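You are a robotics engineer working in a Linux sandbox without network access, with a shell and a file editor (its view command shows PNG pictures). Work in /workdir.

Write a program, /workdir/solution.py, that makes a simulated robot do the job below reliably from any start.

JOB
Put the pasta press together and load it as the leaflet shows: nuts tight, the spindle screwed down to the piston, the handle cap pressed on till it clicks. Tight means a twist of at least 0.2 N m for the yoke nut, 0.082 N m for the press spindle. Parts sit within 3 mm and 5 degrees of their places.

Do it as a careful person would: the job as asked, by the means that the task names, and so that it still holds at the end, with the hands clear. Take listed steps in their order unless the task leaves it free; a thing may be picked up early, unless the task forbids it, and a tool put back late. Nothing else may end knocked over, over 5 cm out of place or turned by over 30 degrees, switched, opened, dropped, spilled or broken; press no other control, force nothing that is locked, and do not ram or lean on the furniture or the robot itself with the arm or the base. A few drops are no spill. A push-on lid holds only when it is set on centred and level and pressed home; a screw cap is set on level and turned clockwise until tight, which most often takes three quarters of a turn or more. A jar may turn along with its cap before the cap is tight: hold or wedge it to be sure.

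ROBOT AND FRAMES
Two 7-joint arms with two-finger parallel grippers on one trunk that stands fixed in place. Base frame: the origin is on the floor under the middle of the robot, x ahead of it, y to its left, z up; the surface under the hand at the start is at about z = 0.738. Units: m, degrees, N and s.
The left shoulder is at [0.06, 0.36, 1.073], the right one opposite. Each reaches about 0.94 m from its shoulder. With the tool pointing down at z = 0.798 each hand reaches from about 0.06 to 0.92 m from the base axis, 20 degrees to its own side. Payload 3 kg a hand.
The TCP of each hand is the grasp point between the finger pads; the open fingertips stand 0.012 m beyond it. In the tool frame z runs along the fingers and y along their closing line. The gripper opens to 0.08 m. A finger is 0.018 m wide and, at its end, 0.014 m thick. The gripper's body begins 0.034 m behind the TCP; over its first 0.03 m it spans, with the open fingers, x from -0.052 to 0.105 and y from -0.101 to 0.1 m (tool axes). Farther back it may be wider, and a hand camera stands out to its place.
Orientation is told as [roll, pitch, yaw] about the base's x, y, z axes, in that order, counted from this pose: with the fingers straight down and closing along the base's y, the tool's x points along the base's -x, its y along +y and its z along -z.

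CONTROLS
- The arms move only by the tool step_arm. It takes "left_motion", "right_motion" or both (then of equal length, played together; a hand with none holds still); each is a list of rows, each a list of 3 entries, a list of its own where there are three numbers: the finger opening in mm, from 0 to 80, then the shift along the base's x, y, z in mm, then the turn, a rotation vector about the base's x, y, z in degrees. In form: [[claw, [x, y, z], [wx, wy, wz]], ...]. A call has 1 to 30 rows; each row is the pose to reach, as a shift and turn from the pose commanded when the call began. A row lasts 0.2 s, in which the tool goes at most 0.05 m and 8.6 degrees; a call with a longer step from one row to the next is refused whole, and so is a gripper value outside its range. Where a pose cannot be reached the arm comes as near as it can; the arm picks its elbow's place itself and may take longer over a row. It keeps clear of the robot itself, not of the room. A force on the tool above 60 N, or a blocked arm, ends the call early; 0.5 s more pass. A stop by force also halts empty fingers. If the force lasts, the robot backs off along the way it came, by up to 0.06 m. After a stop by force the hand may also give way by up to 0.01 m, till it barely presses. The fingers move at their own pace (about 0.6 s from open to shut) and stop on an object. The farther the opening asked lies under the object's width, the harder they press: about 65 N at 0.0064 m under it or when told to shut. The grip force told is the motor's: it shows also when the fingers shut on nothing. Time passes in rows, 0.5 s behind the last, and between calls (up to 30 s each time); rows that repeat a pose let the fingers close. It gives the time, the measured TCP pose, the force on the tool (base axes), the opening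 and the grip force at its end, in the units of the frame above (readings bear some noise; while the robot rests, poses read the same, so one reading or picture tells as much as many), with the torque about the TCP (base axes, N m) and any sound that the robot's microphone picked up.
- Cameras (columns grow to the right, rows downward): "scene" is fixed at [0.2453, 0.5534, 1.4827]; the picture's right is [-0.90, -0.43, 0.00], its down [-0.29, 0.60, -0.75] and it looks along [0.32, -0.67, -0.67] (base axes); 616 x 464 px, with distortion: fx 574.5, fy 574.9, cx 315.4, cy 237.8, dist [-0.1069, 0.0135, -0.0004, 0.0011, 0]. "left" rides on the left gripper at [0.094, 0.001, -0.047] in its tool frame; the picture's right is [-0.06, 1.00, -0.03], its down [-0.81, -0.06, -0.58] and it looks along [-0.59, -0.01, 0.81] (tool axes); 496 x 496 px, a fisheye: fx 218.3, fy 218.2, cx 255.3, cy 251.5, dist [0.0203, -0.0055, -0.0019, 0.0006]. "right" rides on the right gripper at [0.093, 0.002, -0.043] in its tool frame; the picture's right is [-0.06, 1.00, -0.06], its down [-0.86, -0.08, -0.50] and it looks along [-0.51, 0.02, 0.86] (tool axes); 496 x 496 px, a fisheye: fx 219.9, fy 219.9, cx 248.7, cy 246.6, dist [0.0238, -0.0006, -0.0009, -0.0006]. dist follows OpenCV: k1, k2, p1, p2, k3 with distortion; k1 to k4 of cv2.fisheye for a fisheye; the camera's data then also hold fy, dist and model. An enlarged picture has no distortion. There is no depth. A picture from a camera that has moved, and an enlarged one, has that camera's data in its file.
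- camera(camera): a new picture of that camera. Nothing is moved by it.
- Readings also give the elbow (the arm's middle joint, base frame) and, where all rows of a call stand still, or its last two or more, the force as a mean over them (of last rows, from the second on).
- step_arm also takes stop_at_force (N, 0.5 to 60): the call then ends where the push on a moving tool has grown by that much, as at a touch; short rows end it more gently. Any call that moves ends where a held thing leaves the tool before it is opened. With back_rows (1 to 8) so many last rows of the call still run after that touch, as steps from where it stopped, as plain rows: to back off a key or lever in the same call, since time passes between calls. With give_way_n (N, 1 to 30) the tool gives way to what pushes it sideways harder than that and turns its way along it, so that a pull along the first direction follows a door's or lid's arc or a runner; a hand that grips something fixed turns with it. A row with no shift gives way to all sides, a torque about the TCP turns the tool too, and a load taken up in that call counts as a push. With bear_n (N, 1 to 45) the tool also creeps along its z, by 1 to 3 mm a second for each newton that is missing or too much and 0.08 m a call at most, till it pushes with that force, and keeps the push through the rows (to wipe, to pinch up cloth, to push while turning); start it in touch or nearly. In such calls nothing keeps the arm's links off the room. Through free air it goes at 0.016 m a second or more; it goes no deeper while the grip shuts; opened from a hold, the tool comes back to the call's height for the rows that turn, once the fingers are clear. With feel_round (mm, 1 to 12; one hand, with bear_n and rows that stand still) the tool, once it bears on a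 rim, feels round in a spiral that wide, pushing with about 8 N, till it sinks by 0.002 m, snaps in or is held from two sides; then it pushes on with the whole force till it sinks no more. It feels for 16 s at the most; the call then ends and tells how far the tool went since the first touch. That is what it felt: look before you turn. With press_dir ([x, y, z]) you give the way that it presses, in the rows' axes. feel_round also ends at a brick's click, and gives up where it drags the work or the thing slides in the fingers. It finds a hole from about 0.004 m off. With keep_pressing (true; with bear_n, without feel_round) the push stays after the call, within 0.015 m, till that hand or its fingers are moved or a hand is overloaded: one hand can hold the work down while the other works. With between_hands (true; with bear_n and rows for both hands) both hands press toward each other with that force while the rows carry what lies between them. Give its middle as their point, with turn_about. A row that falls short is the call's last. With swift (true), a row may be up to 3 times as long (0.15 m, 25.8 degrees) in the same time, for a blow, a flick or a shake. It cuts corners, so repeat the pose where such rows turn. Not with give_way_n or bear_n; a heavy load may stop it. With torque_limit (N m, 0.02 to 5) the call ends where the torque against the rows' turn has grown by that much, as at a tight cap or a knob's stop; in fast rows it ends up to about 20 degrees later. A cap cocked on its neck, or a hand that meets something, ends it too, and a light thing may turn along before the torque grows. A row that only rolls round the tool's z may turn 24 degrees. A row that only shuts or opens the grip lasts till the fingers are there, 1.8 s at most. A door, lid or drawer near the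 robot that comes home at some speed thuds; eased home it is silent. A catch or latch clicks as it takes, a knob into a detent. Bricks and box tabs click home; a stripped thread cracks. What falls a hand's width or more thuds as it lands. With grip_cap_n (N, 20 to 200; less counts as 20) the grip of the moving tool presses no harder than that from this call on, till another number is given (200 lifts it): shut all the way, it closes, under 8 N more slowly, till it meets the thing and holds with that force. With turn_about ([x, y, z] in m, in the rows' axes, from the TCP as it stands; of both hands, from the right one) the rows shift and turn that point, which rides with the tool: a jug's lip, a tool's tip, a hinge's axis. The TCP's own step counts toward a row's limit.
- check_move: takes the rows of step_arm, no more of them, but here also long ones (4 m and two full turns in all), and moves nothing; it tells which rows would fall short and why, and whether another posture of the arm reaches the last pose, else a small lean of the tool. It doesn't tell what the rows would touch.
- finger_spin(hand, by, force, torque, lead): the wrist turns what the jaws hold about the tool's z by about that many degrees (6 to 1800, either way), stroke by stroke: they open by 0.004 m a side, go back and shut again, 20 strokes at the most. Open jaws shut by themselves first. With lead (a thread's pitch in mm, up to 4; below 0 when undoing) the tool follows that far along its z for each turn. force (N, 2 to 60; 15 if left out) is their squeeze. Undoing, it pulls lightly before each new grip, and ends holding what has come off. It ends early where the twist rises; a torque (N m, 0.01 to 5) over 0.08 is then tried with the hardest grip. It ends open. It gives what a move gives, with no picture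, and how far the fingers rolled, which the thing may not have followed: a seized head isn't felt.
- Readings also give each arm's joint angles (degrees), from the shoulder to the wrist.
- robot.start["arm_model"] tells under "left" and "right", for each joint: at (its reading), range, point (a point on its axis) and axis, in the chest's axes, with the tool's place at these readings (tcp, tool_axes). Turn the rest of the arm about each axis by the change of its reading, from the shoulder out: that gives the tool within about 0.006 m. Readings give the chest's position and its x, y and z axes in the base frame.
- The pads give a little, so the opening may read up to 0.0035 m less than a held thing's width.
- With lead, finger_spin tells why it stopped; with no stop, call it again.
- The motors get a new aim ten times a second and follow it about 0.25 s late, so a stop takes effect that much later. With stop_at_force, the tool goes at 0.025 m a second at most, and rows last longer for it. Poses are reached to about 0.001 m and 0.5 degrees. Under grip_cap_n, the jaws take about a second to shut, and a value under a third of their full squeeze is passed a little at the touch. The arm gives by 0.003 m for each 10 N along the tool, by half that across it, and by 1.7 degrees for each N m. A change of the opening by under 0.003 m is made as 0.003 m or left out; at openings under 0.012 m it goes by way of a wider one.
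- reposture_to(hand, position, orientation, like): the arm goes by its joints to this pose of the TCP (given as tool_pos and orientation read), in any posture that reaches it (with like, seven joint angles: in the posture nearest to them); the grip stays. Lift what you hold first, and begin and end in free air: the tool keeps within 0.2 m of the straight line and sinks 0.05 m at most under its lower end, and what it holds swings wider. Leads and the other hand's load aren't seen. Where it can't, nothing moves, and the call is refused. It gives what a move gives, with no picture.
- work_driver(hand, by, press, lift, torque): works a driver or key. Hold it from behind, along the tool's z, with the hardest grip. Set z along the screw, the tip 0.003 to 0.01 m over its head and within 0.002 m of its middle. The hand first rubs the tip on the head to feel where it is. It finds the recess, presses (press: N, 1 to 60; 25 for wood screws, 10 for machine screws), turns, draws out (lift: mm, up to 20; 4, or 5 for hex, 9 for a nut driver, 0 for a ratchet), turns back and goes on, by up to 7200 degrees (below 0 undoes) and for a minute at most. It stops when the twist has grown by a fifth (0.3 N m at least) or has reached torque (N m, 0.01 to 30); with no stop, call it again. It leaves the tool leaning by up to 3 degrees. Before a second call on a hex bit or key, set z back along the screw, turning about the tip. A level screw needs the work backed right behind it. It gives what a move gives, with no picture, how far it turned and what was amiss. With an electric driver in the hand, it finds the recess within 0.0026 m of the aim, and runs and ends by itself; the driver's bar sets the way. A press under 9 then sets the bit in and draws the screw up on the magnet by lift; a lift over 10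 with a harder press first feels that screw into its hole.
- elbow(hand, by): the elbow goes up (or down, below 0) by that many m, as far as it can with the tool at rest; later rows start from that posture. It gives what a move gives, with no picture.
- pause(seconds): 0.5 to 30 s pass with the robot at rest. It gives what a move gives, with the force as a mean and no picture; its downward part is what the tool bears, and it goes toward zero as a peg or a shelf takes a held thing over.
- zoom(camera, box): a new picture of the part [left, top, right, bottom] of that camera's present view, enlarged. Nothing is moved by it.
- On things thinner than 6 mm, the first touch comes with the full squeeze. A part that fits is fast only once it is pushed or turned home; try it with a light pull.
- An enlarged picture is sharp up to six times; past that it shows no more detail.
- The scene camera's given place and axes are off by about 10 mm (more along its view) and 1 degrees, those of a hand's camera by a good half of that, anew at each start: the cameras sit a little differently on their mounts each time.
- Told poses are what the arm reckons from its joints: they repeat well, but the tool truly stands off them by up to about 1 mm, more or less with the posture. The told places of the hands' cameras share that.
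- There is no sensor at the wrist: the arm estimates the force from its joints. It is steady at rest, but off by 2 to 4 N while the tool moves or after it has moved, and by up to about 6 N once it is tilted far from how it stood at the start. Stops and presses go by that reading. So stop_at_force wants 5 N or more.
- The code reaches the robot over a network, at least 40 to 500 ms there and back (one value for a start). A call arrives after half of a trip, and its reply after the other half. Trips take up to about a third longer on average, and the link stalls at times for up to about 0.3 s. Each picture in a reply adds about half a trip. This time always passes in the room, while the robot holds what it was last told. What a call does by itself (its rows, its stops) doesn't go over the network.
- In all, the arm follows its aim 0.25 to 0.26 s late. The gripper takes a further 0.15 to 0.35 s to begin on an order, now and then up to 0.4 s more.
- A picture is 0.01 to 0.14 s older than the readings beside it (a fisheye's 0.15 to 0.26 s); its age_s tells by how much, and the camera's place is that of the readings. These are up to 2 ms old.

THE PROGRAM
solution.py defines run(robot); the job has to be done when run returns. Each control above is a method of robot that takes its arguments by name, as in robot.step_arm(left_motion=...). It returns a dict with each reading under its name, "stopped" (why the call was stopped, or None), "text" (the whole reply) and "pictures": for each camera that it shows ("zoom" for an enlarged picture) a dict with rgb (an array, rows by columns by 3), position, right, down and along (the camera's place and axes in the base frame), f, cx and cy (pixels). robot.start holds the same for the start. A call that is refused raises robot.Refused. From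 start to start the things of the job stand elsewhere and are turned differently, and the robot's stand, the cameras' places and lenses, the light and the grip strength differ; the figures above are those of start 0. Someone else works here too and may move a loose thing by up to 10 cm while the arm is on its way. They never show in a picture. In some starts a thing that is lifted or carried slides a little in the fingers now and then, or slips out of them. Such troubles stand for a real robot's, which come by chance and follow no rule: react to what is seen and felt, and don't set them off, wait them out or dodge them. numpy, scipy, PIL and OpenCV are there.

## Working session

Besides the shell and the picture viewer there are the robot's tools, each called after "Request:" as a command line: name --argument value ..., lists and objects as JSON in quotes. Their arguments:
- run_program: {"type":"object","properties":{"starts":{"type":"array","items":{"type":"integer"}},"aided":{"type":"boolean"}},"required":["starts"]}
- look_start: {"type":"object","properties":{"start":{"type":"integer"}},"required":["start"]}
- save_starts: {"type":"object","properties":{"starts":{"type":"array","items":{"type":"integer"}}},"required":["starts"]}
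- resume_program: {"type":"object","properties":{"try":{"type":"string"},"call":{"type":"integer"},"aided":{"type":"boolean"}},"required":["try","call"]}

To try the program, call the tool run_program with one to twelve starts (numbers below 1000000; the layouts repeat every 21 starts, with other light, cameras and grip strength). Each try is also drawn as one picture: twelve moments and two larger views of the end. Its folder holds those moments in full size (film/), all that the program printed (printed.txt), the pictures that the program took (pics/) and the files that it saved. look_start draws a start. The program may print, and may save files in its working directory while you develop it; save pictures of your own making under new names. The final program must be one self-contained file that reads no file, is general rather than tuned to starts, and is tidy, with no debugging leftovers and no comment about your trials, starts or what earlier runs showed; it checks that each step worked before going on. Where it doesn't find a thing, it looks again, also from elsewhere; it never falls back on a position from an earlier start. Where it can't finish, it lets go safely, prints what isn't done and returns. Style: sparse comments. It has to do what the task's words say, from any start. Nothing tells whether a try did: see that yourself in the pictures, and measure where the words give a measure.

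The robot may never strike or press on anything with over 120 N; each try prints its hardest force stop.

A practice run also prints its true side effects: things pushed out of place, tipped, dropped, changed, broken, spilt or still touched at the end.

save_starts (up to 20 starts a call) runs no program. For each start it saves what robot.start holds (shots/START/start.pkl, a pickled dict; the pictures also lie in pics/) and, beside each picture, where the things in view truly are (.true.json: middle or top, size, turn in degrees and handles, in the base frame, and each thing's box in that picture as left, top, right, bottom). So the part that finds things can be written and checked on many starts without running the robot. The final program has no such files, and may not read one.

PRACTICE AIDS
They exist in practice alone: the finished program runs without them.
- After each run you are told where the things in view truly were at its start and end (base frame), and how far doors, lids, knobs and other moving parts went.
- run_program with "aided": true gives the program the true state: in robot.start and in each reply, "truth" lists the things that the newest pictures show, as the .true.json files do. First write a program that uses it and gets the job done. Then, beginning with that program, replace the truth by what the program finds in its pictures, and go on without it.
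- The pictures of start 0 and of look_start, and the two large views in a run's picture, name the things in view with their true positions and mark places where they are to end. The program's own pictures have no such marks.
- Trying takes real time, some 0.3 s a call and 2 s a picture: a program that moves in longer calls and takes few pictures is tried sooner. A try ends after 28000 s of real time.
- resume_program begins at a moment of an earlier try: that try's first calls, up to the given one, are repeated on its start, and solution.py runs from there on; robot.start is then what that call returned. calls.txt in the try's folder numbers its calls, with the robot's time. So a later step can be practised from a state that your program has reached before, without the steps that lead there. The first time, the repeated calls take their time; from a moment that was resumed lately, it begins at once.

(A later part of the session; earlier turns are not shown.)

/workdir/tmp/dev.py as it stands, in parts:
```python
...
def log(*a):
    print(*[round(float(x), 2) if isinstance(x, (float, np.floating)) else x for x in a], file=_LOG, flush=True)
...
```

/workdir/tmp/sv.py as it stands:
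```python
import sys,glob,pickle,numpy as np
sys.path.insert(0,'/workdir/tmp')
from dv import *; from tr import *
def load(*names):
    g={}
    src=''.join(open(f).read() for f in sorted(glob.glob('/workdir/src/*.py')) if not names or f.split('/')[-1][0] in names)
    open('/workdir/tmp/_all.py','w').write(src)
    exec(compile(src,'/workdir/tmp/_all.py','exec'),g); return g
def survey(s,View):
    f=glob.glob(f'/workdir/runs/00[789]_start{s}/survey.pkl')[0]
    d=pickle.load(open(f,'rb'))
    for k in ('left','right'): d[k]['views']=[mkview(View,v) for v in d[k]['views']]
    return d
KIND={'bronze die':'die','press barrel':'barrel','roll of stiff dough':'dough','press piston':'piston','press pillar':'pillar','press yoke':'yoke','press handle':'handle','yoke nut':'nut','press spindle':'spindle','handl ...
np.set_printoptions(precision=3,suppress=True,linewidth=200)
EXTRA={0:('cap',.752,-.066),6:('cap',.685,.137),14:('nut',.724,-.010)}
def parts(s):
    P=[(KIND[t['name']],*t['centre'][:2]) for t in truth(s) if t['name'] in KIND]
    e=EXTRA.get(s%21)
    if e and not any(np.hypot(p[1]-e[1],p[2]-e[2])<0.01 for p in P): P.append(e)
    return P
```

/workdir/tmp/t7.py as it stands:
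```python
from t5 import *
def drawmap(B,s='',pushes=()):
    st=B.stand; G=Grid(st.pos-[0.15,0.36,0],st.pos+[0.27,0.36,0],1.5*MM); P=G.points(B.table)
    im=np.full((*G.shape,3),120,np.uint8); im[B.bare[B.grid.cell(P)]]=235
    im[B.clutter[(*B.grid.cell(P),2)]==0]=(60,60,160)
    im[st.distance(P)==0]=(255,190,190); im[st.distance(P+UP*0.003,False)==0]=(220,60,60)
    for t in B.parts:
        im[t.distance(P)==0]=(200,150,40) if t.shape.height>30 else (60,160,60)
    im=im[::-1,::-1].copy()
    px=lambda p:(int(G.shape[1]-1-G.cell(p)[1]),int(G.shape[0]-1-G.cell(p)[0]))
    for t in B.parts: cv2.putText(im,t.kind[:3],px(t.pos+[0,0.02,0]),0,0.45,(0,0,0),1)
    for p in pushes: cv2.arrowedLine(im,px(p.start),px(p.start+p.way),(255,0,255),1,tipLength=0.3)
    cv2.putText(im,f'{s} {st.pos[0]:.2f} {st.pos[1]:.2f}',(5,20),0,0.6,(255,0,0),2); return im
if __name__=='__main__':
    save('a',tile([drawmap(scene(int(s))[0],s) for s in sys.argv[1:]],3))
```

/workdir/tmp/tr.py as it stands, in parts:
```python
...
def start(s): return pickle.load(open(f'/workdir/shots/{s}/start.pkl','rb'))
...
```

```bash
cd /workdir && cat src/g_work.py
```

```text
# ---------------------------------------------------------------- looking, picking and carrying

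# For the left hand: place against the stand, yaw and lean.
SURVEY = [(-0.20, 0.27, 0, (0, 0)), (-0.02, 0.30, -100, (15, 0)), (0.03, 0.25, -175, (0, 0)), (0.03, 0.06, -170, (0, 0)),
          (-0.10, 0.10, -90, (25, 0)), (-0.16, 0.10, -90, (-22, 0)), (-0.15, 0.05, 0, (0, 25)), (-0.20, 0.12, 0, (0, -15)),
          (-0.12, 0.10, 70, (0, 0))]
# How a load may have slid (mm) or swung (degrees) between the pads.
SLIPS = [(drop, 0) for drop in (0, 6, 12, 18, -6)] + [(0, angle) for angle in (7, -7, 14, -14, 22, -22)]
TOUCH = 7


class Worker:
    """Both arms at the bench: surveys it, and picks up, carries and sets down parts."""

    def __init__(self, robot):
        readings = dict(robot.start)
        self.arms = tuple(Arm(robot, readings, side) for side in ('left', 'right'))
        self.bench = None
        self.mounted, self.astray = [], []
        self.load = self.hold = self.grip = None

    def loose(self, kind=None):
        return [p for p in self.bench.parts if p not in self.mounted and kind in (None, p.kind)]

    def others(self, *without):
        """What can hide a thing from the camera."""
        things = self.bench.without(self.load, *without).things
        return [t for t in things if t not in without] + ([self.carried()] if self.load and self.load not in without else [])

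    def park(self, arm):
        rest = np.array([0.33, 0.5 * arm.sign, 1.15])
        if np.linalg.norm(arm.pos - rest) > 0.02:
            self.arm = arm
            self.travel(rest, attitude(0))

    def work_with(self, arm):
        for other in self.arms:
            if other is not arm:
                self.park(other)
        self.arm = arm

    def room_along(self, rows):
        pos, axes = (np.array(stack) for stack in zip(*rows))
        bench = self.bench.without(self.load)
        room = body_room(bench, self.arm, pos, axes, 80 * MM).min()
        if self.load:
            room = min(room, bench.room(np.array([self.carried(row).rim for row in rows])).min())
        return room

    def travel(self, pos, axes):
        """Goes up, across at a height where nothing is in the way, and down."""
        arm = self.arm
        stride = (45 if not self.load else 15 if self.load.kind == 'dough' else 35) * MM
        heights = [max(arm.pos[2], pos[2])]
        if self.bench:
            hanging = max(underside(arm, a, 80 * MM) for a in (arm.axes, axes))
            if self.load:
                hanging = max(hanging, *(-self.carried((np.zeros(3), a)).rim[:, 2].min() for a in (arm.axes, axes)))
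            floor = self.bench.table + hanging
            lowest = max(heights[0], floor + 0.15 * (apart(arm.pos, pos) > 0.07))
            heights = np.arange(lowest, max(lowest, floor + 0.38) + 0.01, 0.02)
        for height in heights:
            across = arm.path((at_height(arm.pos, height), arm.axes), (at_height(pos, height), axes), stride)
            across = [(within_reach(arm, p, a), a) for p, a in across]
            if not self.bench or self.room_along(across) > 22 * MM:
                break
        up = arm.path((arm.pos, arm.axes), (at_height(arm.pos, height), arm.axes), stride)
        down = arm.path((at_height(pos, height), axes), (pos, axes), stride)
        self.glide(up + across + across[-1:])
        if self.bench:
            arm.raise_elbow()
        self.glide(down)

    def glide(self, rows):
        self.expect_free(self.arm.follow([(within_reach(self.arm, p, a), a) for p, a in rows]))

    def expect_free(self, reply):
        if reply['stopped']:
            raise Trouble(f'the {self.arm.side} arm was stopped on its way')

    def feel(self, rows, force=TOUCH):
        """Follows rows until a touch, and tells whether there was one."""
        stopped = self.arm.follow(rows + rows[-1:] * 2, stop_at_force=force, free=False)['stopped']
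        if 'left the tool' in str(stopped):
            raise Trouble('a part slipped out of the fingers')
        return bool(stopped)

    def rise(self, height, stride=10 * MM):
        arm = self.arm
        self.glide(arm.path((arm.pos, arm.axes), (arm.pos + height * UP, arm.axes), stride))

    # Looking

    def look_down(self, pos, axes):
        while self.bench and self.room_along([(within_reach(self.arm, pos, axes), axes)]) < 30 * MM:
            pos = pos + 0.02 * UP
        self.travel(pos, axes)

    def tour(self, arm, centre):
        self.work_with(arm)
        views = []
        for ahead, aside, yaw, lean in SURVEY:
            axes = attitude(arm.sign * yaw, (arm.sign * lean[0], lean[1], 0))
            self.look_down(centre + [ahead, arm.sign * aside, 0.345], axes)
            views.append(arm.overview())
        return views

    def circle(self, centre):
        """Pictures of a place on the table from all round."""
        if not self.load:
            self.work_with(min(self.arms, key=lambda arm: apart(arm.shoulder, centre) - 0.05 * (arm is self.arm)))
        views = []
        for yaw in self.arm.sign * np.array([60, -15, -95, -170]) + heading(centre - self.arm.shoulder):
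            axes = attitude(yaw)
            self.look_down(centre + 0.02 * axes[:, 0] + 0.29 * UP, axes)
            views.append(self.arm.zoom(centre + 0.03 * UP, 0.19))
        return views

    def survey(self):
        centre = spot_stand([arm.lens for arm in self.arms], 0.738)
        views, heights = [], []
        for arm in self.arms:
            own = self.tour(arm, centre)
            arm.mount, height = calibrate(own, centre[2])
            views += own
            heights.append(height)
        table = np.mean(heights)
        stand = find_stand(views, centre, table)
        if stand.score < 0.2:
            raise Trouble('the stand is nowhere to be seen')
        kinds = [step.kind for step in STEPS]
        for ahead, aside in ((0.08, 0), (0.05, 0.25), (0.05, -0.25), (-0.2, -0.2), (-0.2, 0.2), (None, None)):
            parts = find_parts(kinds, views, around(stand), table, [stand])
            if len(parts) == len(kinds):
                break
            if ahead is None:
                raise Trouble('some parts are nowhere to be seen')
            views += self.circle(stand.pos + (ahead, aside, 0.04))
        upright = [part for part in parts if part.kind in ON_BOARD]
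        board = find_board(views, np.mean([part.pos for part in upright], axis=0), table, [stand] + upright)
        self.bench = Bench(table, stand, board, parts)
        self.bench.map_clutter(relief(views, self.bench.grid, table))
        log('SURVEY', table * 1e3, stand.pos * 1e3, stand.scale * 1e5, stand.score, [(t.kind, round(float(t.score), 2)) for t in parts])  # dev

    def sight(self, part, reach=6):
        """Corrects a part's place by a fresh picture, and tells whether it is there."""
        view = self.arm.zoom(part.middle, part.reach + (14 + reach) * MM)
        seen = fit(part, [view], level_ways(part), reach, self.others(part))
        log('sight', part.kind, (seen.pos - part.pos)[:2] / MM, wrap(seen.yaw - part.yaw), seen.score, likeness(seen, [view], self.bench.table, self.others(part)))  # dev
        if seen.score < 0.55 * LOOKS[part.kind].fit:
            return False
        part.pos, part.axes = seen.pos, seen.axes
        return True

    def take_stock(self, views, grid):
        """Notes where the views show the loose parts now."""
        loose = [part for part in self.loose() if part is not self.load]
        found = find_parts([part.kind for part in loose], views, grid, self.bench.table, [self.bench.stand] + self.mounted)
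        pairs = [(apart(part.pos, seen.pos), part, seen) for part in loose for seen in found if seen.kind == part.kind]
        for distance, part, seen in sorted(pairs, key=first):
            if part in loose and seen in found and (distance < 0.01 or part in self.astray or seen.score > 0.7):
                log('stock', part.kind, (seen.pos - part.pos) / MM, seen.score)  # dev
                part.pos, part.axes = seen.pos, seen.axes
                loose.remove(part)
                found.remove(seen)
        self.astray = [part for part in self.astray if part in loose]

    def search(self):
        """Looks for the parts that are not where they were: close by, then all over the bench."""
        for part in list(self.astray):
            centre = at_height(part.pos, self.bench.table)
            views = self.circle(centre)
            self.take_stock(views, Grid(centre - 0.22, centre + 0.22, 1.5 * MM))
            for arm in self.arms:
                if part in self.astray and not self.load:
                    views += self.tour(arm, self.bench.stand.pos)
                    self.take_stock(views, around(self.bench.stand))
        if self.astray:
            raise Trouble(f'the {self.astray[0].kind} is nowhere to be seen')

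    def miss(self, part):
        self.astray.append(part)
        raise Trouble(f'the {part.kind} is not where it was')

    # Holding

    def carried(self, pose=None):
        pos, axes = pose or self.arm.measured()
        axes = axes @ self.grip.axes.T
        return self.load.moved(pos - axes @ self.grip.point, axes)

    def note_grip(self, seen):
        """Notes how the load truly sits in the hand; hold stays as it was planned."""
        pos, axes = self.arm.measured()
        self.grip = copy.copy(self.hold)
        self.grip.point, self.grip.axes = (pos - seen.pos) @ seen.axes, seen.axes.T @ axes

    def rows_through(self, part_axes, *legs):
        """Rows that take the load's foot through places, each with its stride in mm."""
        rows = [(self.arm.pos, self.arm.axes)]
        for foot, stride in legs:
            rows += self.arm.path(rows[-1], self.grip.pose(foot, part_axes), stride * MM)
        return rows[1:]

    def pick_up(self, part, way):
        hold, arm = way.hold, way.hold.arm
        log('PICK', part.kind, way.cost, arm.side, hold.tilt, hold.site, part.pos * 1e3)  # dev
        self.work_with(arm)
        part.axes = way.taken
        above = UP * (part.shape.height * part.scale - hold.point[2] + 35 * MM)
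        pos, axes = hold.pose(part.pos, part.axes)
        arm.claw = 80 * MM if self.room_along([(pos + above, axes)]) > 5 * MM else hold.opening
        self.travel(pos + above, axes)
        if not self.sight(part):
            self.miss(part)
        pos, axes = hold.pose(part.pos, part.axes)
        arm.claw = hold.opening
        arm.move(within_reach(arm, pos + above, axes), axes, rest=3)
        if self.feel(arm.path((arm.pos, arm.axes), (pos, axes), 5 * MM), 10) and arm.pos[2] > pos[2] + 2 * MM:
            self.miss(part)
        opening = arm.pinch_softly(hold.width) if part.kind == 'dough' else arm.set_claw(0, rows=5)
        log('opening', opening / MM, hold.width / MM)  # dev
        if not -5 * MM < opening - hold.width < 2.5 * MM:
            arm.set_claw(hold.opening, rows=3)
            self.miss(part)
        self.load, self.hold = part, hold
        pos, axes = arm.measured()
        self.note_grip(part.moved(part.pos + axes[:, 1] * ((pos - part.pos) @ axes[:, 1])))
        out = way_out(self.bench.without(part), part)
        if out is not None and out.any():
            self.expect_free(arm.move(arm.pos + 3 * MM * UP))
            self.expect_free(arm.move(arm.pos + out, stride=6 * MM))
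        self.rise(50 * MM, stride=6 * MM)

    def inspect_load(self):
        """Measures how the load sits in the fingers."""
        self.arm.come_to_rest()
        pos, axes = self.arm.measured()
        guess = self.carried()
        shape, side = guess.shape, axes[:, 1]
        spots = [(x, 0, 12) for x in (-55, 0, 55)] if shape.long else [(0, 0, z) for z in {10, max(10, shape.height - 20)}]
        views = [self.arm.zoom(guess.world(spot), (shape.breadth + 18) * guess.scale) for spot in spots]
        ways = [shift(UP, 1.5), swing(side, 0.6 * max(shape.height, shape.radius) + 20, 1.5)]
        if guess.kind != 'dough':
            ways += [shift(unit(np.cross(side, UP)), 3), shift(side, 1)]
        fits = []
        for drop, angle in SLIPS:
            spin = turn(side * angle)
            slipped = guess.moved(pos + spin @ (guess.pos - pos) - drop * MM * UP, spin @ guess.axes)
            fits.append(fit(slipped, views, ways, 4, self.others(self.load), pos))
        seen = max(fits, key=lambda thing: thing.score + 0.03 * (thing is fits[0]))
        log('in hand', guess.kind, (seen.pos - guess.pos) @ axes / MM, (turn_of(seen.axes @ guess.axes.T) @ axes)[1], seen.score, fits.index(seen))  # dev
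        if seen.score > 0.55 * LOOKS[guess.kind].fit:
            self.note_grip(seen)

    def let_go(self):
        there = self.carried()
        part, self.load = self.load, None
        part.pos, part.axes = there.pos, yawed(there.yaw)
        self.arm.set_claw(self.hold.opening, rows=4)
        self.rise(max(25 * MM, part.shape.height * part.scale - self.hold.point[2] + 30 * MM))

    def set_down(self, there, axes):
        part = self.load
        log('SET DOWN', part.kind, there.pos * 1e3)  # dev
        self.travel(*self.grip.pose(there.pos + 45 * MM * UP, axes))
        self.inspect_load()
        overshoot = (0.7 if part.kind == 'dough' else 4) * MM
        self.feel(self.rows_through(axes, (there.pos + 4 * MM * UP, 4), (there.pos - overshoot * UP, 1)), 6)
        log('foot', (self.carried().pos - there.pos) / MM)  # dev
        if self.carried().pos[2] > there.pos[2] + 3 * MM:
            self.bench.bare[self.bench.grid.cell(there.rim)] = False
            raise Trouble(f'the {part.kind} could not be set down')
        self.let_go()
        part.pos[2] = there.pos[2]
        if not self.sight(part):
            self.miss(part)
```

```bash
cd /workdir && cat src/h_job.py; cat tmp/build; cat tmp/dev.py
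```

```text
# ---------------------------------------------------------------- the job

# Per screwed part: the thread's pitch in mm, and twists in N m, of which the first that the pads can give is used.
THREADS = {'nut': (1.25, (0.3, 0.25, 0.21)), 'spindle': (6, (0.2, 0.15, 0.1))}
NUDGES = [(0, 0), (0, 0), (1.3, 0), (-1.3, 0), (0, 1.3), (0, -1.3), (1.8, 1.8), (-1.8, -1.8), (1.8, -1.8), (-1.8, 1.8)]
FIRM = 48


class Job(Worker):
    """Brings all parts within grasp, then mounts them in the leaflet's order."""

    def ways(self, part):
        return holds(self.arms, part.kind, part.scale)

    def awkwardness(self, part, bench=None):
        return route((bench or self.bench).without(part), self.ways(part), part).cost

    def outlook(self):
        """Per loose part: its step, and the bench as it will be by then."""
        bench, outlook = self.bench, {}
        for step in STEPS[len(self.mounted):]:
            alike = [part for part in self.loose(step.kind) if part not in outlook]
            part = min(alike, key=lambda p: self.awkwardness(p, bench)) if len(alike) > 1 else alike[0]
            outlook[part] = step, bench.without(part)
            bench = bench.without(part, added=[seated(bench.stand, step, step.home)])
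        return outlook

    def plan_relay(self, part):
        step, later = self.outlook()[part]
        held = self.grip if part is self.load else None
        return relay(self.bench.without(part), later, self.ways(part), part, mounting(later, step), held)

    def put_aside(self, part, plan=None):
        """Takes a part to a handier place on the table."""
        way, there = plan or self.plan_relay(part)
        if there is None:
            raise Trouble(f'the {part.kind} cannot be moved')
        if part is not self.load:
            self.pick_up(part, way)
        self.set_down(there, way.put)

    def fetch(self, parts, ways, use):
        """Picks up the handiest of the parts, by way of the table where that gives a better grip."""
        for relays in range(3):
            way, part = min(((route(self.bench.without(p), ways, p, use(p)), p) for p in parts), key=lambda pair: pair[0].cost)
            if way.cost > 30:
                plan, moved = min(((relay(self.bench.without(p), self.bench.without(p), self.ways(p), p, use(p)), p)
                                   for p in parts), key=lambda pair: pair[0][0].cost)
                if plan[0].cost + 12 * (1 + relays) < way.cost:
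                    self.put_aside(moved, plan)
                    continue
            if way.cost < np.inf:
                self.pick_up(part, way)
                return way
        raise Trouble(f'the {parts[0].kind} cannot be gripped where it is')

    # Raking parts out from behind the stand

    def push(self, part, push):
        arm = self.arm
        stroke = plan_stroke(self.bench.without(part, self.load), self.hold, part, push)
        shaft, gap = stroke.axes[:, 2], 5 * MM * unit(stroke.way)
        log('PUSH', part.kind, push, stroke.cost, heading(stroke.way), np.degrees(np.arccos(min(1, shaft[2]))))  # dev
        self.travel(*self.grip.pose(stroke.start - gap + 0.09 * shaft, stroke.axes))
        self.inspect_load()
        if np.linalg.norm(turn_of(self.grip.axes.T @ self.hold.axes)) > 6:
            raise Trouble('the pillar has turned in the fingers')
        self.sight(part)
        start = first_touch(part, push, shaft, self.bench.table)
        blocked = self.feel(self.rows_through(stroke.axes, (start - gap + 0.08 * shaft, 5), (start - gap, 5)))
        if not blocked:
            self.sight(part, reach=3)
            start = first_touch(part, push, shaft, self.bench.table)
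            self.feel(self.rows_through(stroke.axes, (start - gap, 2), (start + stroke.way, 3)))
            there = pushed(part, push, np.clip((self.carried().pos - start) @ stroke.way / push.length ** 2, 0, 1))
            part.pos, part.axes = there.pos, there.axes
            arm.move(arm.pos - gap)
        seen = self.sight(part, reach=12)
        self.expect_free(arm.move(within_reach(arm, arm.pos + 0.09 * shaft, arm.axes), stride=12 * MM))
        if not (seen or self.sight(part, reach=12)):
            self.miss(part)

    def rakes(self, pillar):
        """What it costs to get the pillar into each hold that serves for raking."""
        ways = holds(self.arms, 'pillar', pillar.scale, (0, 18, -18))
        if self.load:
            return {hold: REGRIP * (hold is not self.hold) for hold in ways}
        return {hold: min(route(self.bench.without(pillar), [hold], pillar).cost, REGRIP) / 2 for hold in ways}

    def rake_out(self, part, pillar, plan):
        for _ in range(20):
            hold, push = plan[0]
            if self.load and hold is not self.hold:
                self.put_aside(pillar)
            if not self.load:
                self.fetch([pillar], [hold], lambda _: lambda other: (0 if other.arm is hold.arm else np.inf, None))
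            bench = self.bench.without(part, pillar)
            if plan_stroke(bench, hold, part, push).cost < np.inf:
                self.push(part, push)
            if self.awkwardness(part, bench) < AWKWARD - 2:
                break
            plan = plan[1:]
            if not plan or not raking_works(bench, self.arms, part, plan):
                plan = plan_raking(bench, self.arms, part, self.rakes(pillar), 300)
                log('REPLAN', plan and [(h.arm.side[0], h.tilt, *p[:2]) for h, p in plan])  # dev
            if not plan:
                break
        self.put_aside(pillar)

    def bring_within_grasp(self, part):
        """Does the next thing that helps to get at a part, and tells whether there was any."""
        if self.awkwardness(part) < AWKWARD:
            self.put_aside(part)
            return True
        movable = []
        while more := [p for p in self.loose() if p not in movable and p is not part
                       and self.awkwardness(p, self.bench.without(*movable)) < AWKWARD]:
            movable += more
        bench, plan = self.bench.without(part), []
        pillar = min((p for p in movable if p.kind == 'pillar'), key=self.awkwardness, default=None)
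        if not can_grip(bench.without(*movable), self.arms, part):
            if pillar is None:
                return False
            bench = bench.without(pillar)
            plan = (plan_raking(bench, self.arms, part, self.rakes(pillar), 60)
                    or plan_raking(bench.without(*movable), self.arms, part, self.rakes(pillar), 500))
            log('RAKE', part.kind, plan and [(h.arm.side[0], h.tilt, *p[:2]) for h, p in plan])  # dev
            if not plan:
                return False
        in_the_way = hindrances(bench, self.arms, part, plan, movable)
        for other in in_the_way:
            self.bring_within_grasp(other)
        if plan:
            self.rake_out(part, pillar, plan)
        return bool(plan or in_the_way)

    def prepare(self):
        """Moves the parts that no hand could grip once their turn has come."""
        for _ in range(16):
            stuck = [part for part, (_, later) in self.outlook().items() if self.awkwardness(part, later) > AWKWARD]
            log('STUCK', [p.kind for p in stuck])  # dev
            if not any(self.bring_within_grasp(part) for part in sorted(stuck, key=self.awkwardness)):
                return

    # Mounting

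    def line_up(self, step):
        """The stand, shifted as the camera sees the piece that the load goes on to."""
        stand = self.bench.stand
        guide = next((part for part in self.mounted if part.kind == step.guide), Thing(step.guide, stand.scale, stand.pos, stand.axes))
        spots = [stand.world([x, 0, step.entry - 4]) for x in ((-ROD_X, ROD_X) if step.kind == 'yoke' else (step.x,))]
        views = [self.arm.zoom(spot, {'stand': 90, 'barrel': 40, 'yoke': 45}.get(step.guide, 24) * MM) for spot in spots]
        ways = [shift(axis, 0.7) for axis in np.eye(3)] + [swing(UP, 60, 0.3)] * (step.kind == 'yoke')
        seen = fit(guide, views, ways, 3, self.others(guide))
        seen = stand.moved(stand.pos + seen.pos - guide.pos, seen.axes @ guide.axes.T @ stand.axes) if seen.score > 0.2 else stand
        log('guide', (seen.pos - stand.pos) @ stand.axes / MM, seen.yaw - stand.yaw, fit(guide, views, ways, 3, self.others(guide)).score)  # dev
        return seen.moved(at_height(seen.pos, stand.pos[2]))

    def height_of_load(self):
        return self.bench.stand.local(self.carried().pos)[2]

    def insert(self, step, axes):
        """Lowers the load into or onto its place, feeling round if it does not go."""
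        self.travel(*self.grip.pose(self.bench.stand.world([step.x, 0, step.entry + 12]), axes))
        for nudge in NUDGES:
            self.inspect_load()
            if np.linalg.norm(turn_of(self.grip.axes.T @ self.hold.axes)) > 8:
                raise Trouble(f'the {step.kind} has turned in the fingers')
            stand = self.line_up(step)
            if step.kind == 'spindle':
                axes = self.turned_for_handle(step, axes)
            over, inside, near, end = (stand.world([step.x + nudge[0], nudge[1], z]) for z in (
                step.entry + 5, max(step.entry - 8, step.down), min(step.down + 5, max(step.entry - 8, step.down)),
                step.down - (0 if step.slack > 3 else 5)))
            self.expect_free(self.arm.move(*self.grip.pose(over, axes), stride=10 * MM, rest=2))
            self.arm.heard = ''
            touched = self.feel(self.rows_through(axes, (inside, 1.2), (near, 5 if step.kind == 'pillar' else 2), (end, 1)))
            if step.kind == 'piston' and self.height_of_load() < step.entry - 1:
                self.arm.press((self.height_of_load() - step.down) * stand.scale, FIRM)
            short = self.height_of_load() - step.down
            log('foot', stand.local(self.carried().pos), step.down, touched)  # dev
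            if short < step.slack and (short > -3.5 or step.kind == 'spindle'):
                return
            self.rise((step.entry + 12 - self.height_of_load()) * stand.scale, stride=5 * MM)
        raise Trouble(f'the {step.kind} does not go into its place')

    def turned_for_handle(self, step, axes):
        """The spindle's axes at which its thread ends with the square in line with the yoke."""
        held = self.carried()
        square = square_of(held, [self.arm.zoom(held.world([0, 0, 106]), 20 * MM)])
        final = heading(axes[:, 0]) + square.yaw - held.yaw - 360 * 26 / THREADS[step.kind][0]
        log('square', wrap(square.yaw, 90), square.score, wrap(self.bench.stand.yaw - final, 90))  # dev
        return yawed(wrap(self.bench.stand.yaw - final, 90)) @ axes

    def gauge(self, part, step, height, reach=5):
        """The height at which a picture shows the part on the stand, or None."""
        guess = part.moved(self.bench.stand.world([step.x, 0, height]))
        top = guess.world([0, 0, max(guess.shape.height - 30, guess.shape.height / 2)])
        view = self.arm.zoom(top, min(guess.reach + 15 * MM, 0.06))
        ways = [shift(UP), shift([1, 0, 0], 0.3), shift([0, 1, 0], 0.3)] + [swing(UP, 80, 1)] * bool(guess.shape.long)
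        seen = fit(guess, [view], ways, reach, [self.bench.stand] + self.mounted)
        log('gauge', step.kind, self.bench.stand.local(seen.pos), height, seen.score)  # dev
        return self.bench.stand.local(seen.pos)[2] if seen.score > 0.55 * LOOKS[step.kind].fit else None

    def screw_down(self, step):
        arm, scale = self.arm, self.bench.stand.scale
        pitch, twists = THREADS[step.kind]
        pos, axes = arm.pos, arm.axes
        top = height = self.height_of_load()
        idle = 0
        while idle < 2 * len(twists):
            angle = int(np.clip(360 * (height - step.home) / pitch + 120, 120, 720 if pitch < 4 else 360))
            tight = arm.spin(angle, min(pitch, 4), twists[idle // 2])
            expected = max(step.home, height - pitch * angle / 360)
            seen = self.gauge(self.load, step, expected, reach=7) or expected
            idle += seen > height - 0.3
            height = seen
            if tight and height < step.home + 1.5:
                return
            if tight:
                raise Trouble(f'the {step.kind} is stuck on its thread')
            arm.claw = self.hold.opening
            arm.move(pos - (top - height) * scale * UP, axes, stride=5 * MM, rest=2)
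        raise Trouble(f'the {step.kind} does not get tight')

    def press_home(self, part, step):
        """Presses on a part's top with the shut fingers."""
        arm, hold = self.arm, Hold(self.arm, step.kind, part.scale, self.hold.tilt)
        axes = hold.easiest(self.bench.without(part), seated(self.bench.stand, step, step.home))[1] @ hold.axes
        pos = self.bench.stand.world([step.x, 0, step.home + 0.5 + part.shape.height]) - 12 * MM * axes[:, 2]
        arm.claw = 0
        self.travel(pos + 32 * MM * UP, axes)
        arm.set_claw(0, rows=4)
        self.feel(arm.path((arm.pos, arm.axes), (pos, axes), 1.5 * MM))
        arm.press(arm.measured()[0][2] - pos[2] + 3 * MM * (step.kind == 'cap'), FIRM + 4, till_click=step.kind == 'cap')
        self.rise(30 * MM)
        arm.set_claw(80 * MM, rows=3)

    def mount(self, step):
        parts = self.loose(step.kind)
        if min(map(self.awkwardness, parts)) == np.inf:
            self.prepare()
        way = self.fetch(parts, self.ways(parts[0]), lambda part: mounting(self.bench.without(part), step))
        part, arm = self.load, self.arm
        self.insert(step, way.put)
        if step.kind in SCREWED:
            self.screw_down(step)
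        if step.kind == 'cap':
            arm.press(4 * MM, FIRM, till_click=True)
        self.let_go()
        height = self.check(part, step)
        for _ in range(2):
            if (step.kind == 'piston' and height > step.home + 2) or (step.kind == 'cap' and not arm.clicked()):
                self.press_home(part, step)
                height = self.check(part, step)
        if abs(height - step.home) > 3 or (step.kind == 'cap' and not arm.clicked()):
            raise Trouble(f'the {step.kind} is not home')
        part.pos = seated(self.bench.stand, step, step.home).pos
        if step.kind == 'spindle':
            view = arm.zoom(part.world([0, 0, 104]), 26 * MM)
            square = square_of(fit(part, [view], SLIDE + [shift(UP, 0.5)], 3), [view])
            part.axes = yawed(self.bench.stand.yaw + wrap(square.yaw - self.bench.stand.yaw, 90))
            log('square ends', wrap(square.yaw - self.bench.stand.yaw, 90), square.score)  # dev
        self.mounted.append(part)

    def check(self, part, step):
        """The height at which the part sits now that it is let go."""
        if step.kind == 'dough':
            return step.down if self.gauge(part, step, step.down) else step.home
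        for _ in range(3):
            for guess in (step.home, self.bench.stand.local(part.pos)[2]):
                if height := self.gauge(part, step, guess):
                    return height
            self.rise(25 * MM)
        self.miss(part)

    # Seeing it through

    def recover(self):
        """Gets the hand empty and in free air, and finds what went astray."""
        arm = self.arm
        arm.trust_readings()
        if self.load and abs(arm.read('opening') - self.hold.width) > 6 * MM:
            self.load.pos = at_height(self.carried().pos, self.bench.table)
            self.astray.append(self.load)
            self.load = None
        if self.load:
            self.put_aside(self.load)
        arm.set_claw(max(arm.claw, 40 * MM), rows=3)
        self.rise(60 * MM)
        arm.claw = 80 * MM
        self.search()

    def persist(self, action, *arguments):
        for attempts_left in range(5, -1, -1):
            try:
                if attempts_left < 5:
                    self.recover()
                return action(*arguments)
            except Trouble:
                log('TROUBLE', _tb.format_exc().strip().split('\n')[-1])  # dev
                checkpoint(self, f'trouble{self.arm.robot.n}')  # dev
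                if not attempts_left:
                    raise

    def carry_out(self):
        if not self.bench:  # dev
          self.survey()
          checkpoint(self, 'survey')  # dev
        self.persist(self.prepare)
        for step in STEPS[len(self.mounted):]:
            checkpoint(self, f'{len(self.mounted)}')  # dev
            self.persist(self.mount, step)

    def withdraw(self):
        if self.load:
            self.put_aside(self.load)
        for arm in sorted(self.arms, key=lambda arm: arm is not self.arm):
            self.park(arm)


def run(robot):
    robot = Spy(robot)  # dev
    job = Job(robot)
    job = resumed(job, robot)  # dev
    try:
        job.carry_out()
        print('The pasta press is put together and loaded.')
    except (Trouble, robot.Refused) as trouble:
        print(f'Not done: {", ".join(step.kind for step in STEPS[len(job.mounted):])}; {trouble}.')
    try:
        final_look(job)  # dev
        job.withdraw()
    except (Trouble, robot.Refused) as trouble:
        print(f'The hands are not clear; {trouble}.')
#!/bin/bash
# build            -> dev build;  build RUN CP -> dev build resuming from a checkpoint;  build final
cd /workdir
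if [ "$1" = final ]; then
  cat src/*.py | grep -v '# dev$' | sed 's/^          self.survey()/        self.survey()/' > solution.py
else
  R=None; [ -n "$1" ] && R="'/workdir/runs/$1/cp_$2.pkl'" && grep "CHECKPOINT $2 " runs/$1/log.txt
  (cat src/*.py tmp/dev.py; echo "RESUME = $R"; [ -n "$3" ] && cat $3) > solution.py
fi
python -m py_compile solution.py && (python -m pyflakes solution.py 2>/dev/null; true)


import traceback as _tb, pickle as _pk, os as _os, time as _time
np.set_printoptions(precision=2, suppress=True, linewidth=220)
_LOG = open('log.txt', 'w')
def log(*a):
    print(*[round(float(x), 2) if isinstance(x, (float, np.floating)) else x for x in a], file=_LOG, flush=True)
def _swivel(r, side):
    sh = np.array([0.06, 0.36 if side == 'left' else -0.36, 1.073]); e = np.array(r[side + '_elbow']) - sh
    ax = Rotation.from_euler('xyz', r[side + '_orientation'], degrees=True).as_matrix() @ FINGERS_DOWN
    w = np.array(r[side + '_tool_pos']) - 0.207 * ax[:, 2] - sh
    q = r[side + '_joint angles']
    return f'{e @ unit(np.cross(UP, w)) * 1e3:.0f}/{q[4]:.0f}/{q[6]:.0f}'
class Spy:
    def __init__(self, robot):
        self.r, self.n, self.start = robot, 0, robot.start
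    def __getstate__(self): return {'n': self.n}
    def __setstate__(self, d): self.__dict__.update(d)
    def __getattr__(self, name):
        if name.startswith('__'): raise AttributeError(name)
        f = getattr(self.r, name)
        if name == 'Refused': return f
        def g(**k):
            self.n += 1
            r = f(**k)
            side = k.get('hand') or next((s for s in ('left', 'right') if s + '_motion' in k), None)
            if side and side + '_tool_pos' in r:
                m = k.get(side + '_motion')
                extra = {a: b for a, b in k.items() if 'motion' not in a and a != 'hand'}
                other = {a: b for a, b in r.items() if not a.startswith(('left', 'right', 'chest', 'stopped in')) and a not in ('text', 'pictures', 'clock', 'truth') and b}
                if other.get('stopped') and 'left the tool' in other['stopped']: other['stopped'] = 'LEFT row' + other['stopped'][14:17]
                if other.get('stopped') and 'changed by as much' in other['stopped']: other['stopped'] = 'TOUCH'
                log(f'  #{self.n} t{r["clock"]:.0f} {side[0]}', name if not m else f'{len(m)}r c{m[-1][0]:.0f} {np.round(m[-1][1], 1)}', extra or '', '->', np.round(np.array(r[side + '_tool_pos']) * 1e3, 1),
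                    'F', np.round(r[side + '_contact_force'], 1), 'Mz', r[side + '_moment'][2], 'o', r[side + '_opening'] * 1e3, 'g', r[side + '_grip_force'], 'sw', _swivel(r, side), other or '')
                if name != 'step_arm' or 'feel_round' in k: log('     TEXT', [l for l in r['text'].split('\n') if not l.startswith(('left', 'right', 'chest', 'clock'))])
            elif name == 'zoom': log(f'  #{self.n} zoom')
            return r
        return g
def checkpoint(job, name):
    log('CHECKPOINT', name, 'call', job.arms[0].robot.n)
    import zlib
    _pk.dump(zlib.compress(_freeze(job), 1), open(f'cp_{name}.pkl', 'wb'))
def _freeze(job):
    import io
    class P(_pk.Pickler):
        def persistent_id(self, o):
            if isinstance(o, type) and globals().get(o.__name__) is o and o.__name__ != 'Rotation': return o.__name__
            if isinstance(o, Shape): return 'shape:' + next(k for k, v in SHAPES.items() if v is o)
    keep = job.bench.clutter; job.bench.clutter = np.clip(np.rint(keep / 0.0005), 0, 255).astype(np.uint8)
    b = io.BytesIO(); P(b, 1).dump(job); job.bench.clutter = keep; return b.getvalue()
def thaw(path, robot):
    import io
    class U(_pk.Unpickler):
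        def persistent_load(self, i): return SHAPES[i[6:]] if i.startswith('shape:') else globals()[i]
    import zlib
    job = U(io.BytesIO(zlib.decompress(_pk.load(open(path, 'rb'))))).load()
    job.bench.clutter = job.bench.clutter.astype(np.float32) * 0.0005
    if robot: job.arms[0].robot.__dict__.update(r=robot, start=robot.start)
    return job

def resumed(job, robot):
    return thaw(RESUME, robot.r) if RESUME else job
def final_look(job):
    if job.bench and not job.load:
        st = job.bench.stand; a = job.arm; a.claw = 0.08
        job.look_down(st.pos + [-0.2, 0, 0.33], attitude(0, (0, -25, 0)))
        cv2.imwrite('final.png', a.zoom(st.world([0, 0, 195]), 0.16).rgb[..., ::-1])
```

```bash
cd /workdir && cat tmp/x5.py; ls runs | tail -30; cat tmp/sm tmp/ev tmp/lg; cat tmp/cp.py tmp/ed.py; cat tmp/t9.py
```

```text
def run(robot):
    job = Job(Spy(robot)); job.survey()
    d = job.loose('dough')[0]
    way = route(job.bench.without(d), job.ways(d), d); hold, arm = way.hold, way.hold.arm
    job.work_with(arm)
    for yaw, under in ((0, 1.5), (90, 2.0)):
        ch = np.array([yawed(yaw + k) @ way.taken for k in (0, 180)])
        c = hold.costs(job.bench.without(d), d.pos, ch, 0.04)
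        if c.min() > 14: continue
        d.axes = ch[c.argmin()]
        pos, axes = hold.pose(d.pos, d.axes); job.travel(pos + 0.045 * UP, axes); job.sight(d)
        pos, axes = hold.pose(d.pos, d.axes); arm.claw = hold.opening; arm.move(pos + 0.045 * UP, axes, rest=3); arm.move(pos, axes, stride=5 * MM, rest=3)
        out = []
        for _ in range(10):
            o0 = arm.set_claw(hold.width + (2.0 - under) * MM, rows=2); arm.claw = min(o0, arm.claw) - 1.9 * MM
            r = arm.play([(arm.pos, arm.axes)], free=False); o = float(arm.read('opening'))
            arm.call('pause', seconds=1.0)
            out.append(f"{(hold.width - o0) / MM:.1f}:{(hold.width - o) / MM:.1f}{'L' * bool(r['stopped'])}>{(hold.width - float(arm.read('opening'))) / MM:.1f}/{float(arm.read('grip_force')):.1f}")
            arm.set_claw(hold.opening, rows=2)
        log('DOUGH', yaw, *out)
        job.rise(0.045)
028_start17
028_start18
028_start3
028_start5
028_start6
028_start7
029_start1
030_start1
030_start15
030_start6
030_start7
031_start1
031_start15
031_start6
031_start7
032_start1
032_start7
033_start1
033_start7
034_start1
034_start15
034_start5
034_start6
034_start7
035_start1
035_start15
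035_start6
036_start1
036_start15
036_start6
#!/usr/bin/env python
"""sm RUN: per start the troubles, slips and retries"""
import sys,glob,re
for d in sorted(glob.glob(f'/workdir/runs/{sys.argv[1]}*'),key=lambda d:int(d.split('start')[1])):
    out=[]; kind=''; call=0; feet=0
    def flush():
        if feet>1: out.append(f'{kind}x{feet}')
    for l in open(d+'/log.txt'):
        w=l.split()
        if l.startswith('  #'):
            call=w[0]
            if 'LEFT' in l and '[0. 0. 0.]' not in l: out.append(f'SLIP({kind}{call} r{l.split("LEFT row")[1][:3].strip()} z{l.split("->")[1].split("]")[0].split()[-1]})')
            elif 'blocked' in l: out.append(f'BLOCK({kind}{call})')
            elif 'stopped in row' in l: out.append(f'STOP({kind}{call})')
            if 'thud' in l or 'crack' in l: out.append(f'thud{call}')
        elif l.startswith('PICK'): flush(); kind=w[1]; feet=0
        elif l.startswith('foot') and w[-1] in('True','False'): feet+=1
        elif l.startswith('in hand'):
            v=[float(x) for x in l.split('[')[1].replace(']',' ').split()]
            if max(map(abs,v[:3]))>2.5 or abs(v[3])>2.5: out.append(f'slid({w[2]}{call} {v[0]:.0f},{v[2]:.0f},{v[3]:.0f}d s{v[4]})')
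        elif l.startswith('stock'):
            v=[float(x) for x in l.split('[')[1].replace(']',' ').split()[:3]]
            if max(map(abs,v))>6: out.append(f'found({w[1]} {v[0]:.0f},{v[1]:.0f})')
        elif l.startswith('TROUBLE'): flush(); feet=0; out.append(f'!{call} '+l.split(': ',1)[1].strip().replace('the ','').replace('is not where it was','missed').replace('is nowhere to be seen','lost'))
    flush(); print(d.split('start')[1]+':',' | '.join(out)[:int(sys.argv[2]) if len(sys.argv)>2 else 900])
#!/bin/bash
EV=1 /workdir/tmp/lg "$@"
#!/usr/bin/env python
"""lg RUN from to : log lines between call numbers (or regexes); N=max lines, W=width"""
import sys,glob,re,os
r=sys.argv[1]; d=f'/workdir/runs/{r}' if os.path.isdir(f'/workdir/runs/{r}') else glob.glob(f'/workdir/runs/{r}*')[0]
a,b=(sys.argv[2:]+['0','99999'][len(sys.argv)-2:])[:2]
on=False; n=0; out=[]
for l in open(d+'/log.txt'):
    m=re.match(r'  #(\d+)',l); n=int(m[1]) if m else n
    if not on and (n>=int(a) if a.isdigit() else re.search(a,l)): on=True
    elif on and (n>int(b) if b.isdigit() else re.search(b,l)): break
    if on and not l.rstrip().endswith(' zoom') and not re.match(r"\s*TEXT \[('stops so far[^']*')?\]",l):
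        l=re.sub(r"\{'position'.*?\} ->",'->',l); l=re.sub(r",? ?'stops so far': '[^']*'",'',l).replace('{}','')
        l=re.sub(r"\{'stop_at_force': ([\d.]+)\}",r'S\1',l); l=re.sub(' +',' ',l).replace('[ ','[').replace("{'stopped': 'TOUCH'}",'TOUCH')
        if not os.environ.get('SW'): l=re.sub(r' sw \S+','',l); l=re.sub(r' Mz \S+','',l)
        out.append(l.rstrip()[:int(os.environ.get('W',200))])
if os.environ.get('EV'):
    out=[l[:110] for l in out if not re.match(r' #|\s*TEXT|CHECKP',l) and not (l.startswith('stock') and max(abs(float(x)) for x in l.split('[')[1].split(']')[0].split())<4)]
    print('|'.join(out).replace('|PICK','\nPICK').replace('|PUSH','\n PUSH').replace('Push(site=','').replace('angle=','').replace('length=','').replace('<run_path>.Trouble: ','')[:int(os.environ.get('C',3500))])
else: print('\n'.join(out[:int(os.environ.get('N',40))]))
"""load a checkpoint offline: from cp import *; j=cp('025_start9','trouble66')"""
import os,sys,glob
os.environ['OMP_NUM_THREADS']=os.environ['OPENBLAS_NUM_THREADS']='1'
sys.path.insert(0,'/workdir/tmp')
from dv import *
os.chdir('/workdir/tmp')
_src=''.join(open(f).read() for f in sorted(glob.glob('/workdir/src/*.py')))+open('/workdir/tmp/dev.py').read()
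G={'__name__':'sol'}; exec(compile(_src,'/workdir/solution.py','exec'),G); globals().update({k:v for k,v in G.items() if not k.startswith('__')})
G['log']=lambda *a:print(*[round(float(x), 2) if isinstance(x, (float, np.floating)) else x for x in a])
def cp(run,name): return thaw(f'/workdir/runs/{run}/cp_{name}.pkl',None)
from show import zooms
def pic(run,call,arm): return View(loadpic(zooms(run)[call]),arm.mount)
def sub(f, *pairs):
    p='/workdir/src/'+f if '/' not in f else f; s=open(p).read()
    for a,b in zip(pairs[::2],pairs[1::2]):
        assert s.count(a)==1,(f,s.count(a),a[:70])
        s=s.replace(a,b)
    open(p,'w').write(s)
def between(f, start, end, new):
    p='/workdir/src/'+f; s=open(p).read()
    assert s.count(start)==1,(f,s.count(start),start)
    i=s.index(start); j=s.index(end,i+1) if end else len(s)
    open(p,'w').write(s[:i]+new+s[j:])
"""dry run of the staging + routes, no robot"""
from t7 import *
import t5
G=load(); globals().update(G); t5.__dict__.update(G)
def job(s):
    cv2.setNumThreads(1); out=[]; S=[]; G['log']=lambda *a:None; t0=time.time()
    B,arms=scene(s); im0=B.without(); im0.parts=[p.moved(p.pos) for p in B.parts]
    class J(Job):
        def __init__(self): self.arms,self.bench,self.mounted,self.load=arms,B,[],None
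        def pick_up(self,part,way): self.load,self.hold,self.grip=part,way.hold,way.hold; out.append(f'{part.kind}:{d(way)}')
        def set_down(self,there,axes): self.load.pos,self.load.axes=there.pos,axes; self.load=None; out[-1]+='>T'
        def push(self,part,push):
            k=plan_stroke(self.bench.without(part,self.load),self.hold,part,push); S.append(k); u=pushed(part,push); part.pos,part.axes=u.pos,u.axes; out[-1]+=f'~{part.kind[0]}{k.cost:.0f}'
    j=J()
    try:
        j.prepare(); out.append('|')
        for step in STEPS:
            P=j.loose(step.kind); w=j.fetch(P,j.ways(P[0]),lambda p:mounting(B.without(p),step)); p=j.load; j.load=None
            if w.cost<22: out.pop()
            q=seated(B.stand,step,step.home); p.pos,p.axes=q.pos,q.axes; j.mounted.append(p)
    except Trouble as e: out.append(f'FAIL {e}')
    return f'{s} '+' '.join(out)+f' ({time.time()-t0:.0f}s)',drawmap(im0,s,S) if S else None
if __name__=='__main__':
    ims=[]
    for r,im in Pool(2).imap(job,[int(a) for a in sys.argv[1:]] or range(21)):
        print(r,flush=True)
        if im is not None: ims.append(im)
    save('a',tile(ims,3))
```

```bash
cd /workdir
python - <<'E'
import glob,re,numpy as np,pickle
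for d in sorted(glob.glob('runs/02[5-8]*')):
    last={}; out=[]
    for l in open(d+'/log.txt'):
        m=re.match(r'  #(\d+) t\d+ (\w) (\d+r c\d+ \[(.*?)\])?.*?-> \[(.*?)\]',l)
        if m:
            p=np.array(m[5].split(),float)
            if m[4] and m[2] in last and 'stopped' not in l and 'bear' not in l:
                e=np.linalg.norm(last[m[2]]+np.array(m[4].split(),float)-p)
                if e>7: out.append(f'#{m[1]}:{e:.0f}')
            last[m[2]]=p
    if out: print(d[5:],*out[:12])
s=pickle.load(open('shots/0/start.pkl','rb'))
for k in('left','right'): print(k,s['arm_model'][k]['range'])
E
cat tmp/t7.py tmp/t5.py | head -80
```

```text
025_start19 #304:20 #601:18
025_start4 #192:22
028_start1 #514:18
028_start11 #677:14
028_start12 #493:10
028_start13 #277:84 #281:156
028_start17 #231:8 #254:8
028_start3 #1092:26
028_start6 #142:17
left [[-164.0, 164.0], [-99.0, 99.0], [-164.0, 164.0], [6.0, 174.0], [-164.0, 164.0], [-33.0, 179.0], [-209.0, 119.0]]
right [[-164.0, 164.0], [-99.0, 99.0], [-164.0, 164.0], [6.0, 174.0], [-164.0, 164.0], [-33.0, 179.0], [-209.0, 119.0]]
from t5 import *
def drawmap(B,s='',pushes=()):
    st=B.stand; G=Grid(st.pos-[0.15,0.36,0],st.pos+[0.27,0.36,0],1.5*MM); P=G.points(B.table)
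    im=np.full((*G.shape,3),120,np.uint8); im[B.bare[B.grid.cell(P)]]=235
    im[B.clutter[(*B.grid.cell(P),2)]==0]=(60,60,160)
    im[st.distance(P)==0]=(255,190,190); im[st.distance(P+UP*0.003,False)==0]=(220,60,60)
    for t in B.parts:
        im[t.distance(P)==0]=(200,150,40) if t.shape.height>30 else (60,160,60)
    im=im[::-1,::-1].copy()
    px=lambda p:(int(G.shape[1]-1-G.cell(p)[1]),int(G.shape[0]-1-G.cell(p)[0]))
    for t in B.parts: cv2.putText(im,t.kind[:3],px(t.pos+[0,0.02,0]),0,0.45,(0,0,0),1)
    for p in pushes: cv2.arrowedLine(im,px(p.start),px(p.start+p.way),(255,0,255),1,tipLength=0.3)
    cv2.putText(im,f'{s} {st.pos[0]:.2f} {st.pos[1]:.2f}',(5,20),0,0.6,(255,0,0),2); return im
if __name__=='__main__':
    save('a',tile([drawmap(scene(int(s))[0],s) for s in sys.argv[1:]],3))
from sv import *
import time,types,os
from multiprocessing import Pool
globals().update(load(*'abcdef'))
BR={}
def scene(s):
    if not os.path.exists('br.pkl'):
        D={}
        for k in range(21):
            d=survey(k,View); D[k]=((d['left']['z']+d['right']['z'])/2,{q:d[q]['bracket'] for q in ('left','right')})
        pickle.dump(D,open('br.pkl','wb'))
    z,br=pickle.load(open('br.pkl','rb'))[s]
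    sc,pos,ax=pickle.load(open('stands.pkl','rb'))[s]; st=Thing('stand',sc,pos,ax)
    T=[Thing(KIND[t['name']],sc,at_height(t['centre'],t['foot_top_z'][0]),yawed(t['yaw'])) for t in truth(s) if t['name'] in KIND]
    if len(T)<12: e=EXTRA[s]; T.append(Thing(e[0],sc,(*e[1:],z)))
    B=Bench(z,st,Thing('board',sc,*pickle.load(open('boards.pkl','rb'))[s]) if os.path.exists('boards.pkl') else st,T); B.map_clutter(pickle.load(open('reliefs.pkl','rb'))[s])
    arms=[]
    for side,sg in (('left',1),('right',-1)):
        a=Arm.__new__(Arm); a.side,a.sign,a.shoulder,a.bracket=side,sg,np.array([.06,.36*sg,1.073]),br[side]; arms.append(a)
    return B,tuple(arms)
def d(r): return 'inf' if r.cost==np.inf else f'{r.cost:.0f}{r.hold.arm.side[0]}{r.hold.tilt or ""}'+(f'@{r.hold.site}' if r.hold.site else '')
def job(s):
    cv2.setNumThreads(1)
    B,arms=scene(s); st=B.stand; out=[]; t0=time.time(); L=B
    for step in STEPS:
        t=min((t for t in L.parts if t.kind==step.kind and t in B.parts),key=lambda t:route(L.without(t),holds(arms,t.kind,t.scale),t).cost); L=L.without(t); H=holds(arms,t.kind,t.scale)
        both=route(L,H,t,mounting(L,step))
        if both.cost>25:
            pick=route(L,H,t); now=route(B.without(t),H,t)
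            txt=f'{step.kind}{st.local(t.pos)[:2].round().astype(int)} both {d(both)} pick {d(pick)} now {d(now)}'
            if now.cost>AWKWARD:
                for a in arms:
                    t1=time.time(); c,P=plan_raking(B.without(t),Hold(a,'pillar',st.scale),arms,t)
                    txt+=f' | {a.side[0]} {c:.0f} '+' '.join(f'{heading(p.way):.0f}/{np.degrees(np.arccos(min(1,p.axes[2,2]))):.0f}' for p in P)+f' {time.time()-t1:.0f}s'
            else:
                r,there=relay(B.without(t) if pick.cost>AWKWARD else L,L,H,t,mounting(L,step)); txt+=f' relay {d(r)}'
            out.append(f'{s} '+txt)
        L=L.without(added=[seated(st,step,step.home)])
    return '\n'.join(out)+f'   ({time.time()-t0:.0f}s)'
if __name__=='__main__':
    scene(0)
    for r in Pool(2).imap(job,[int(a) for a in sys.argv[1:]] or range(21)): print(r,flush=True)
```

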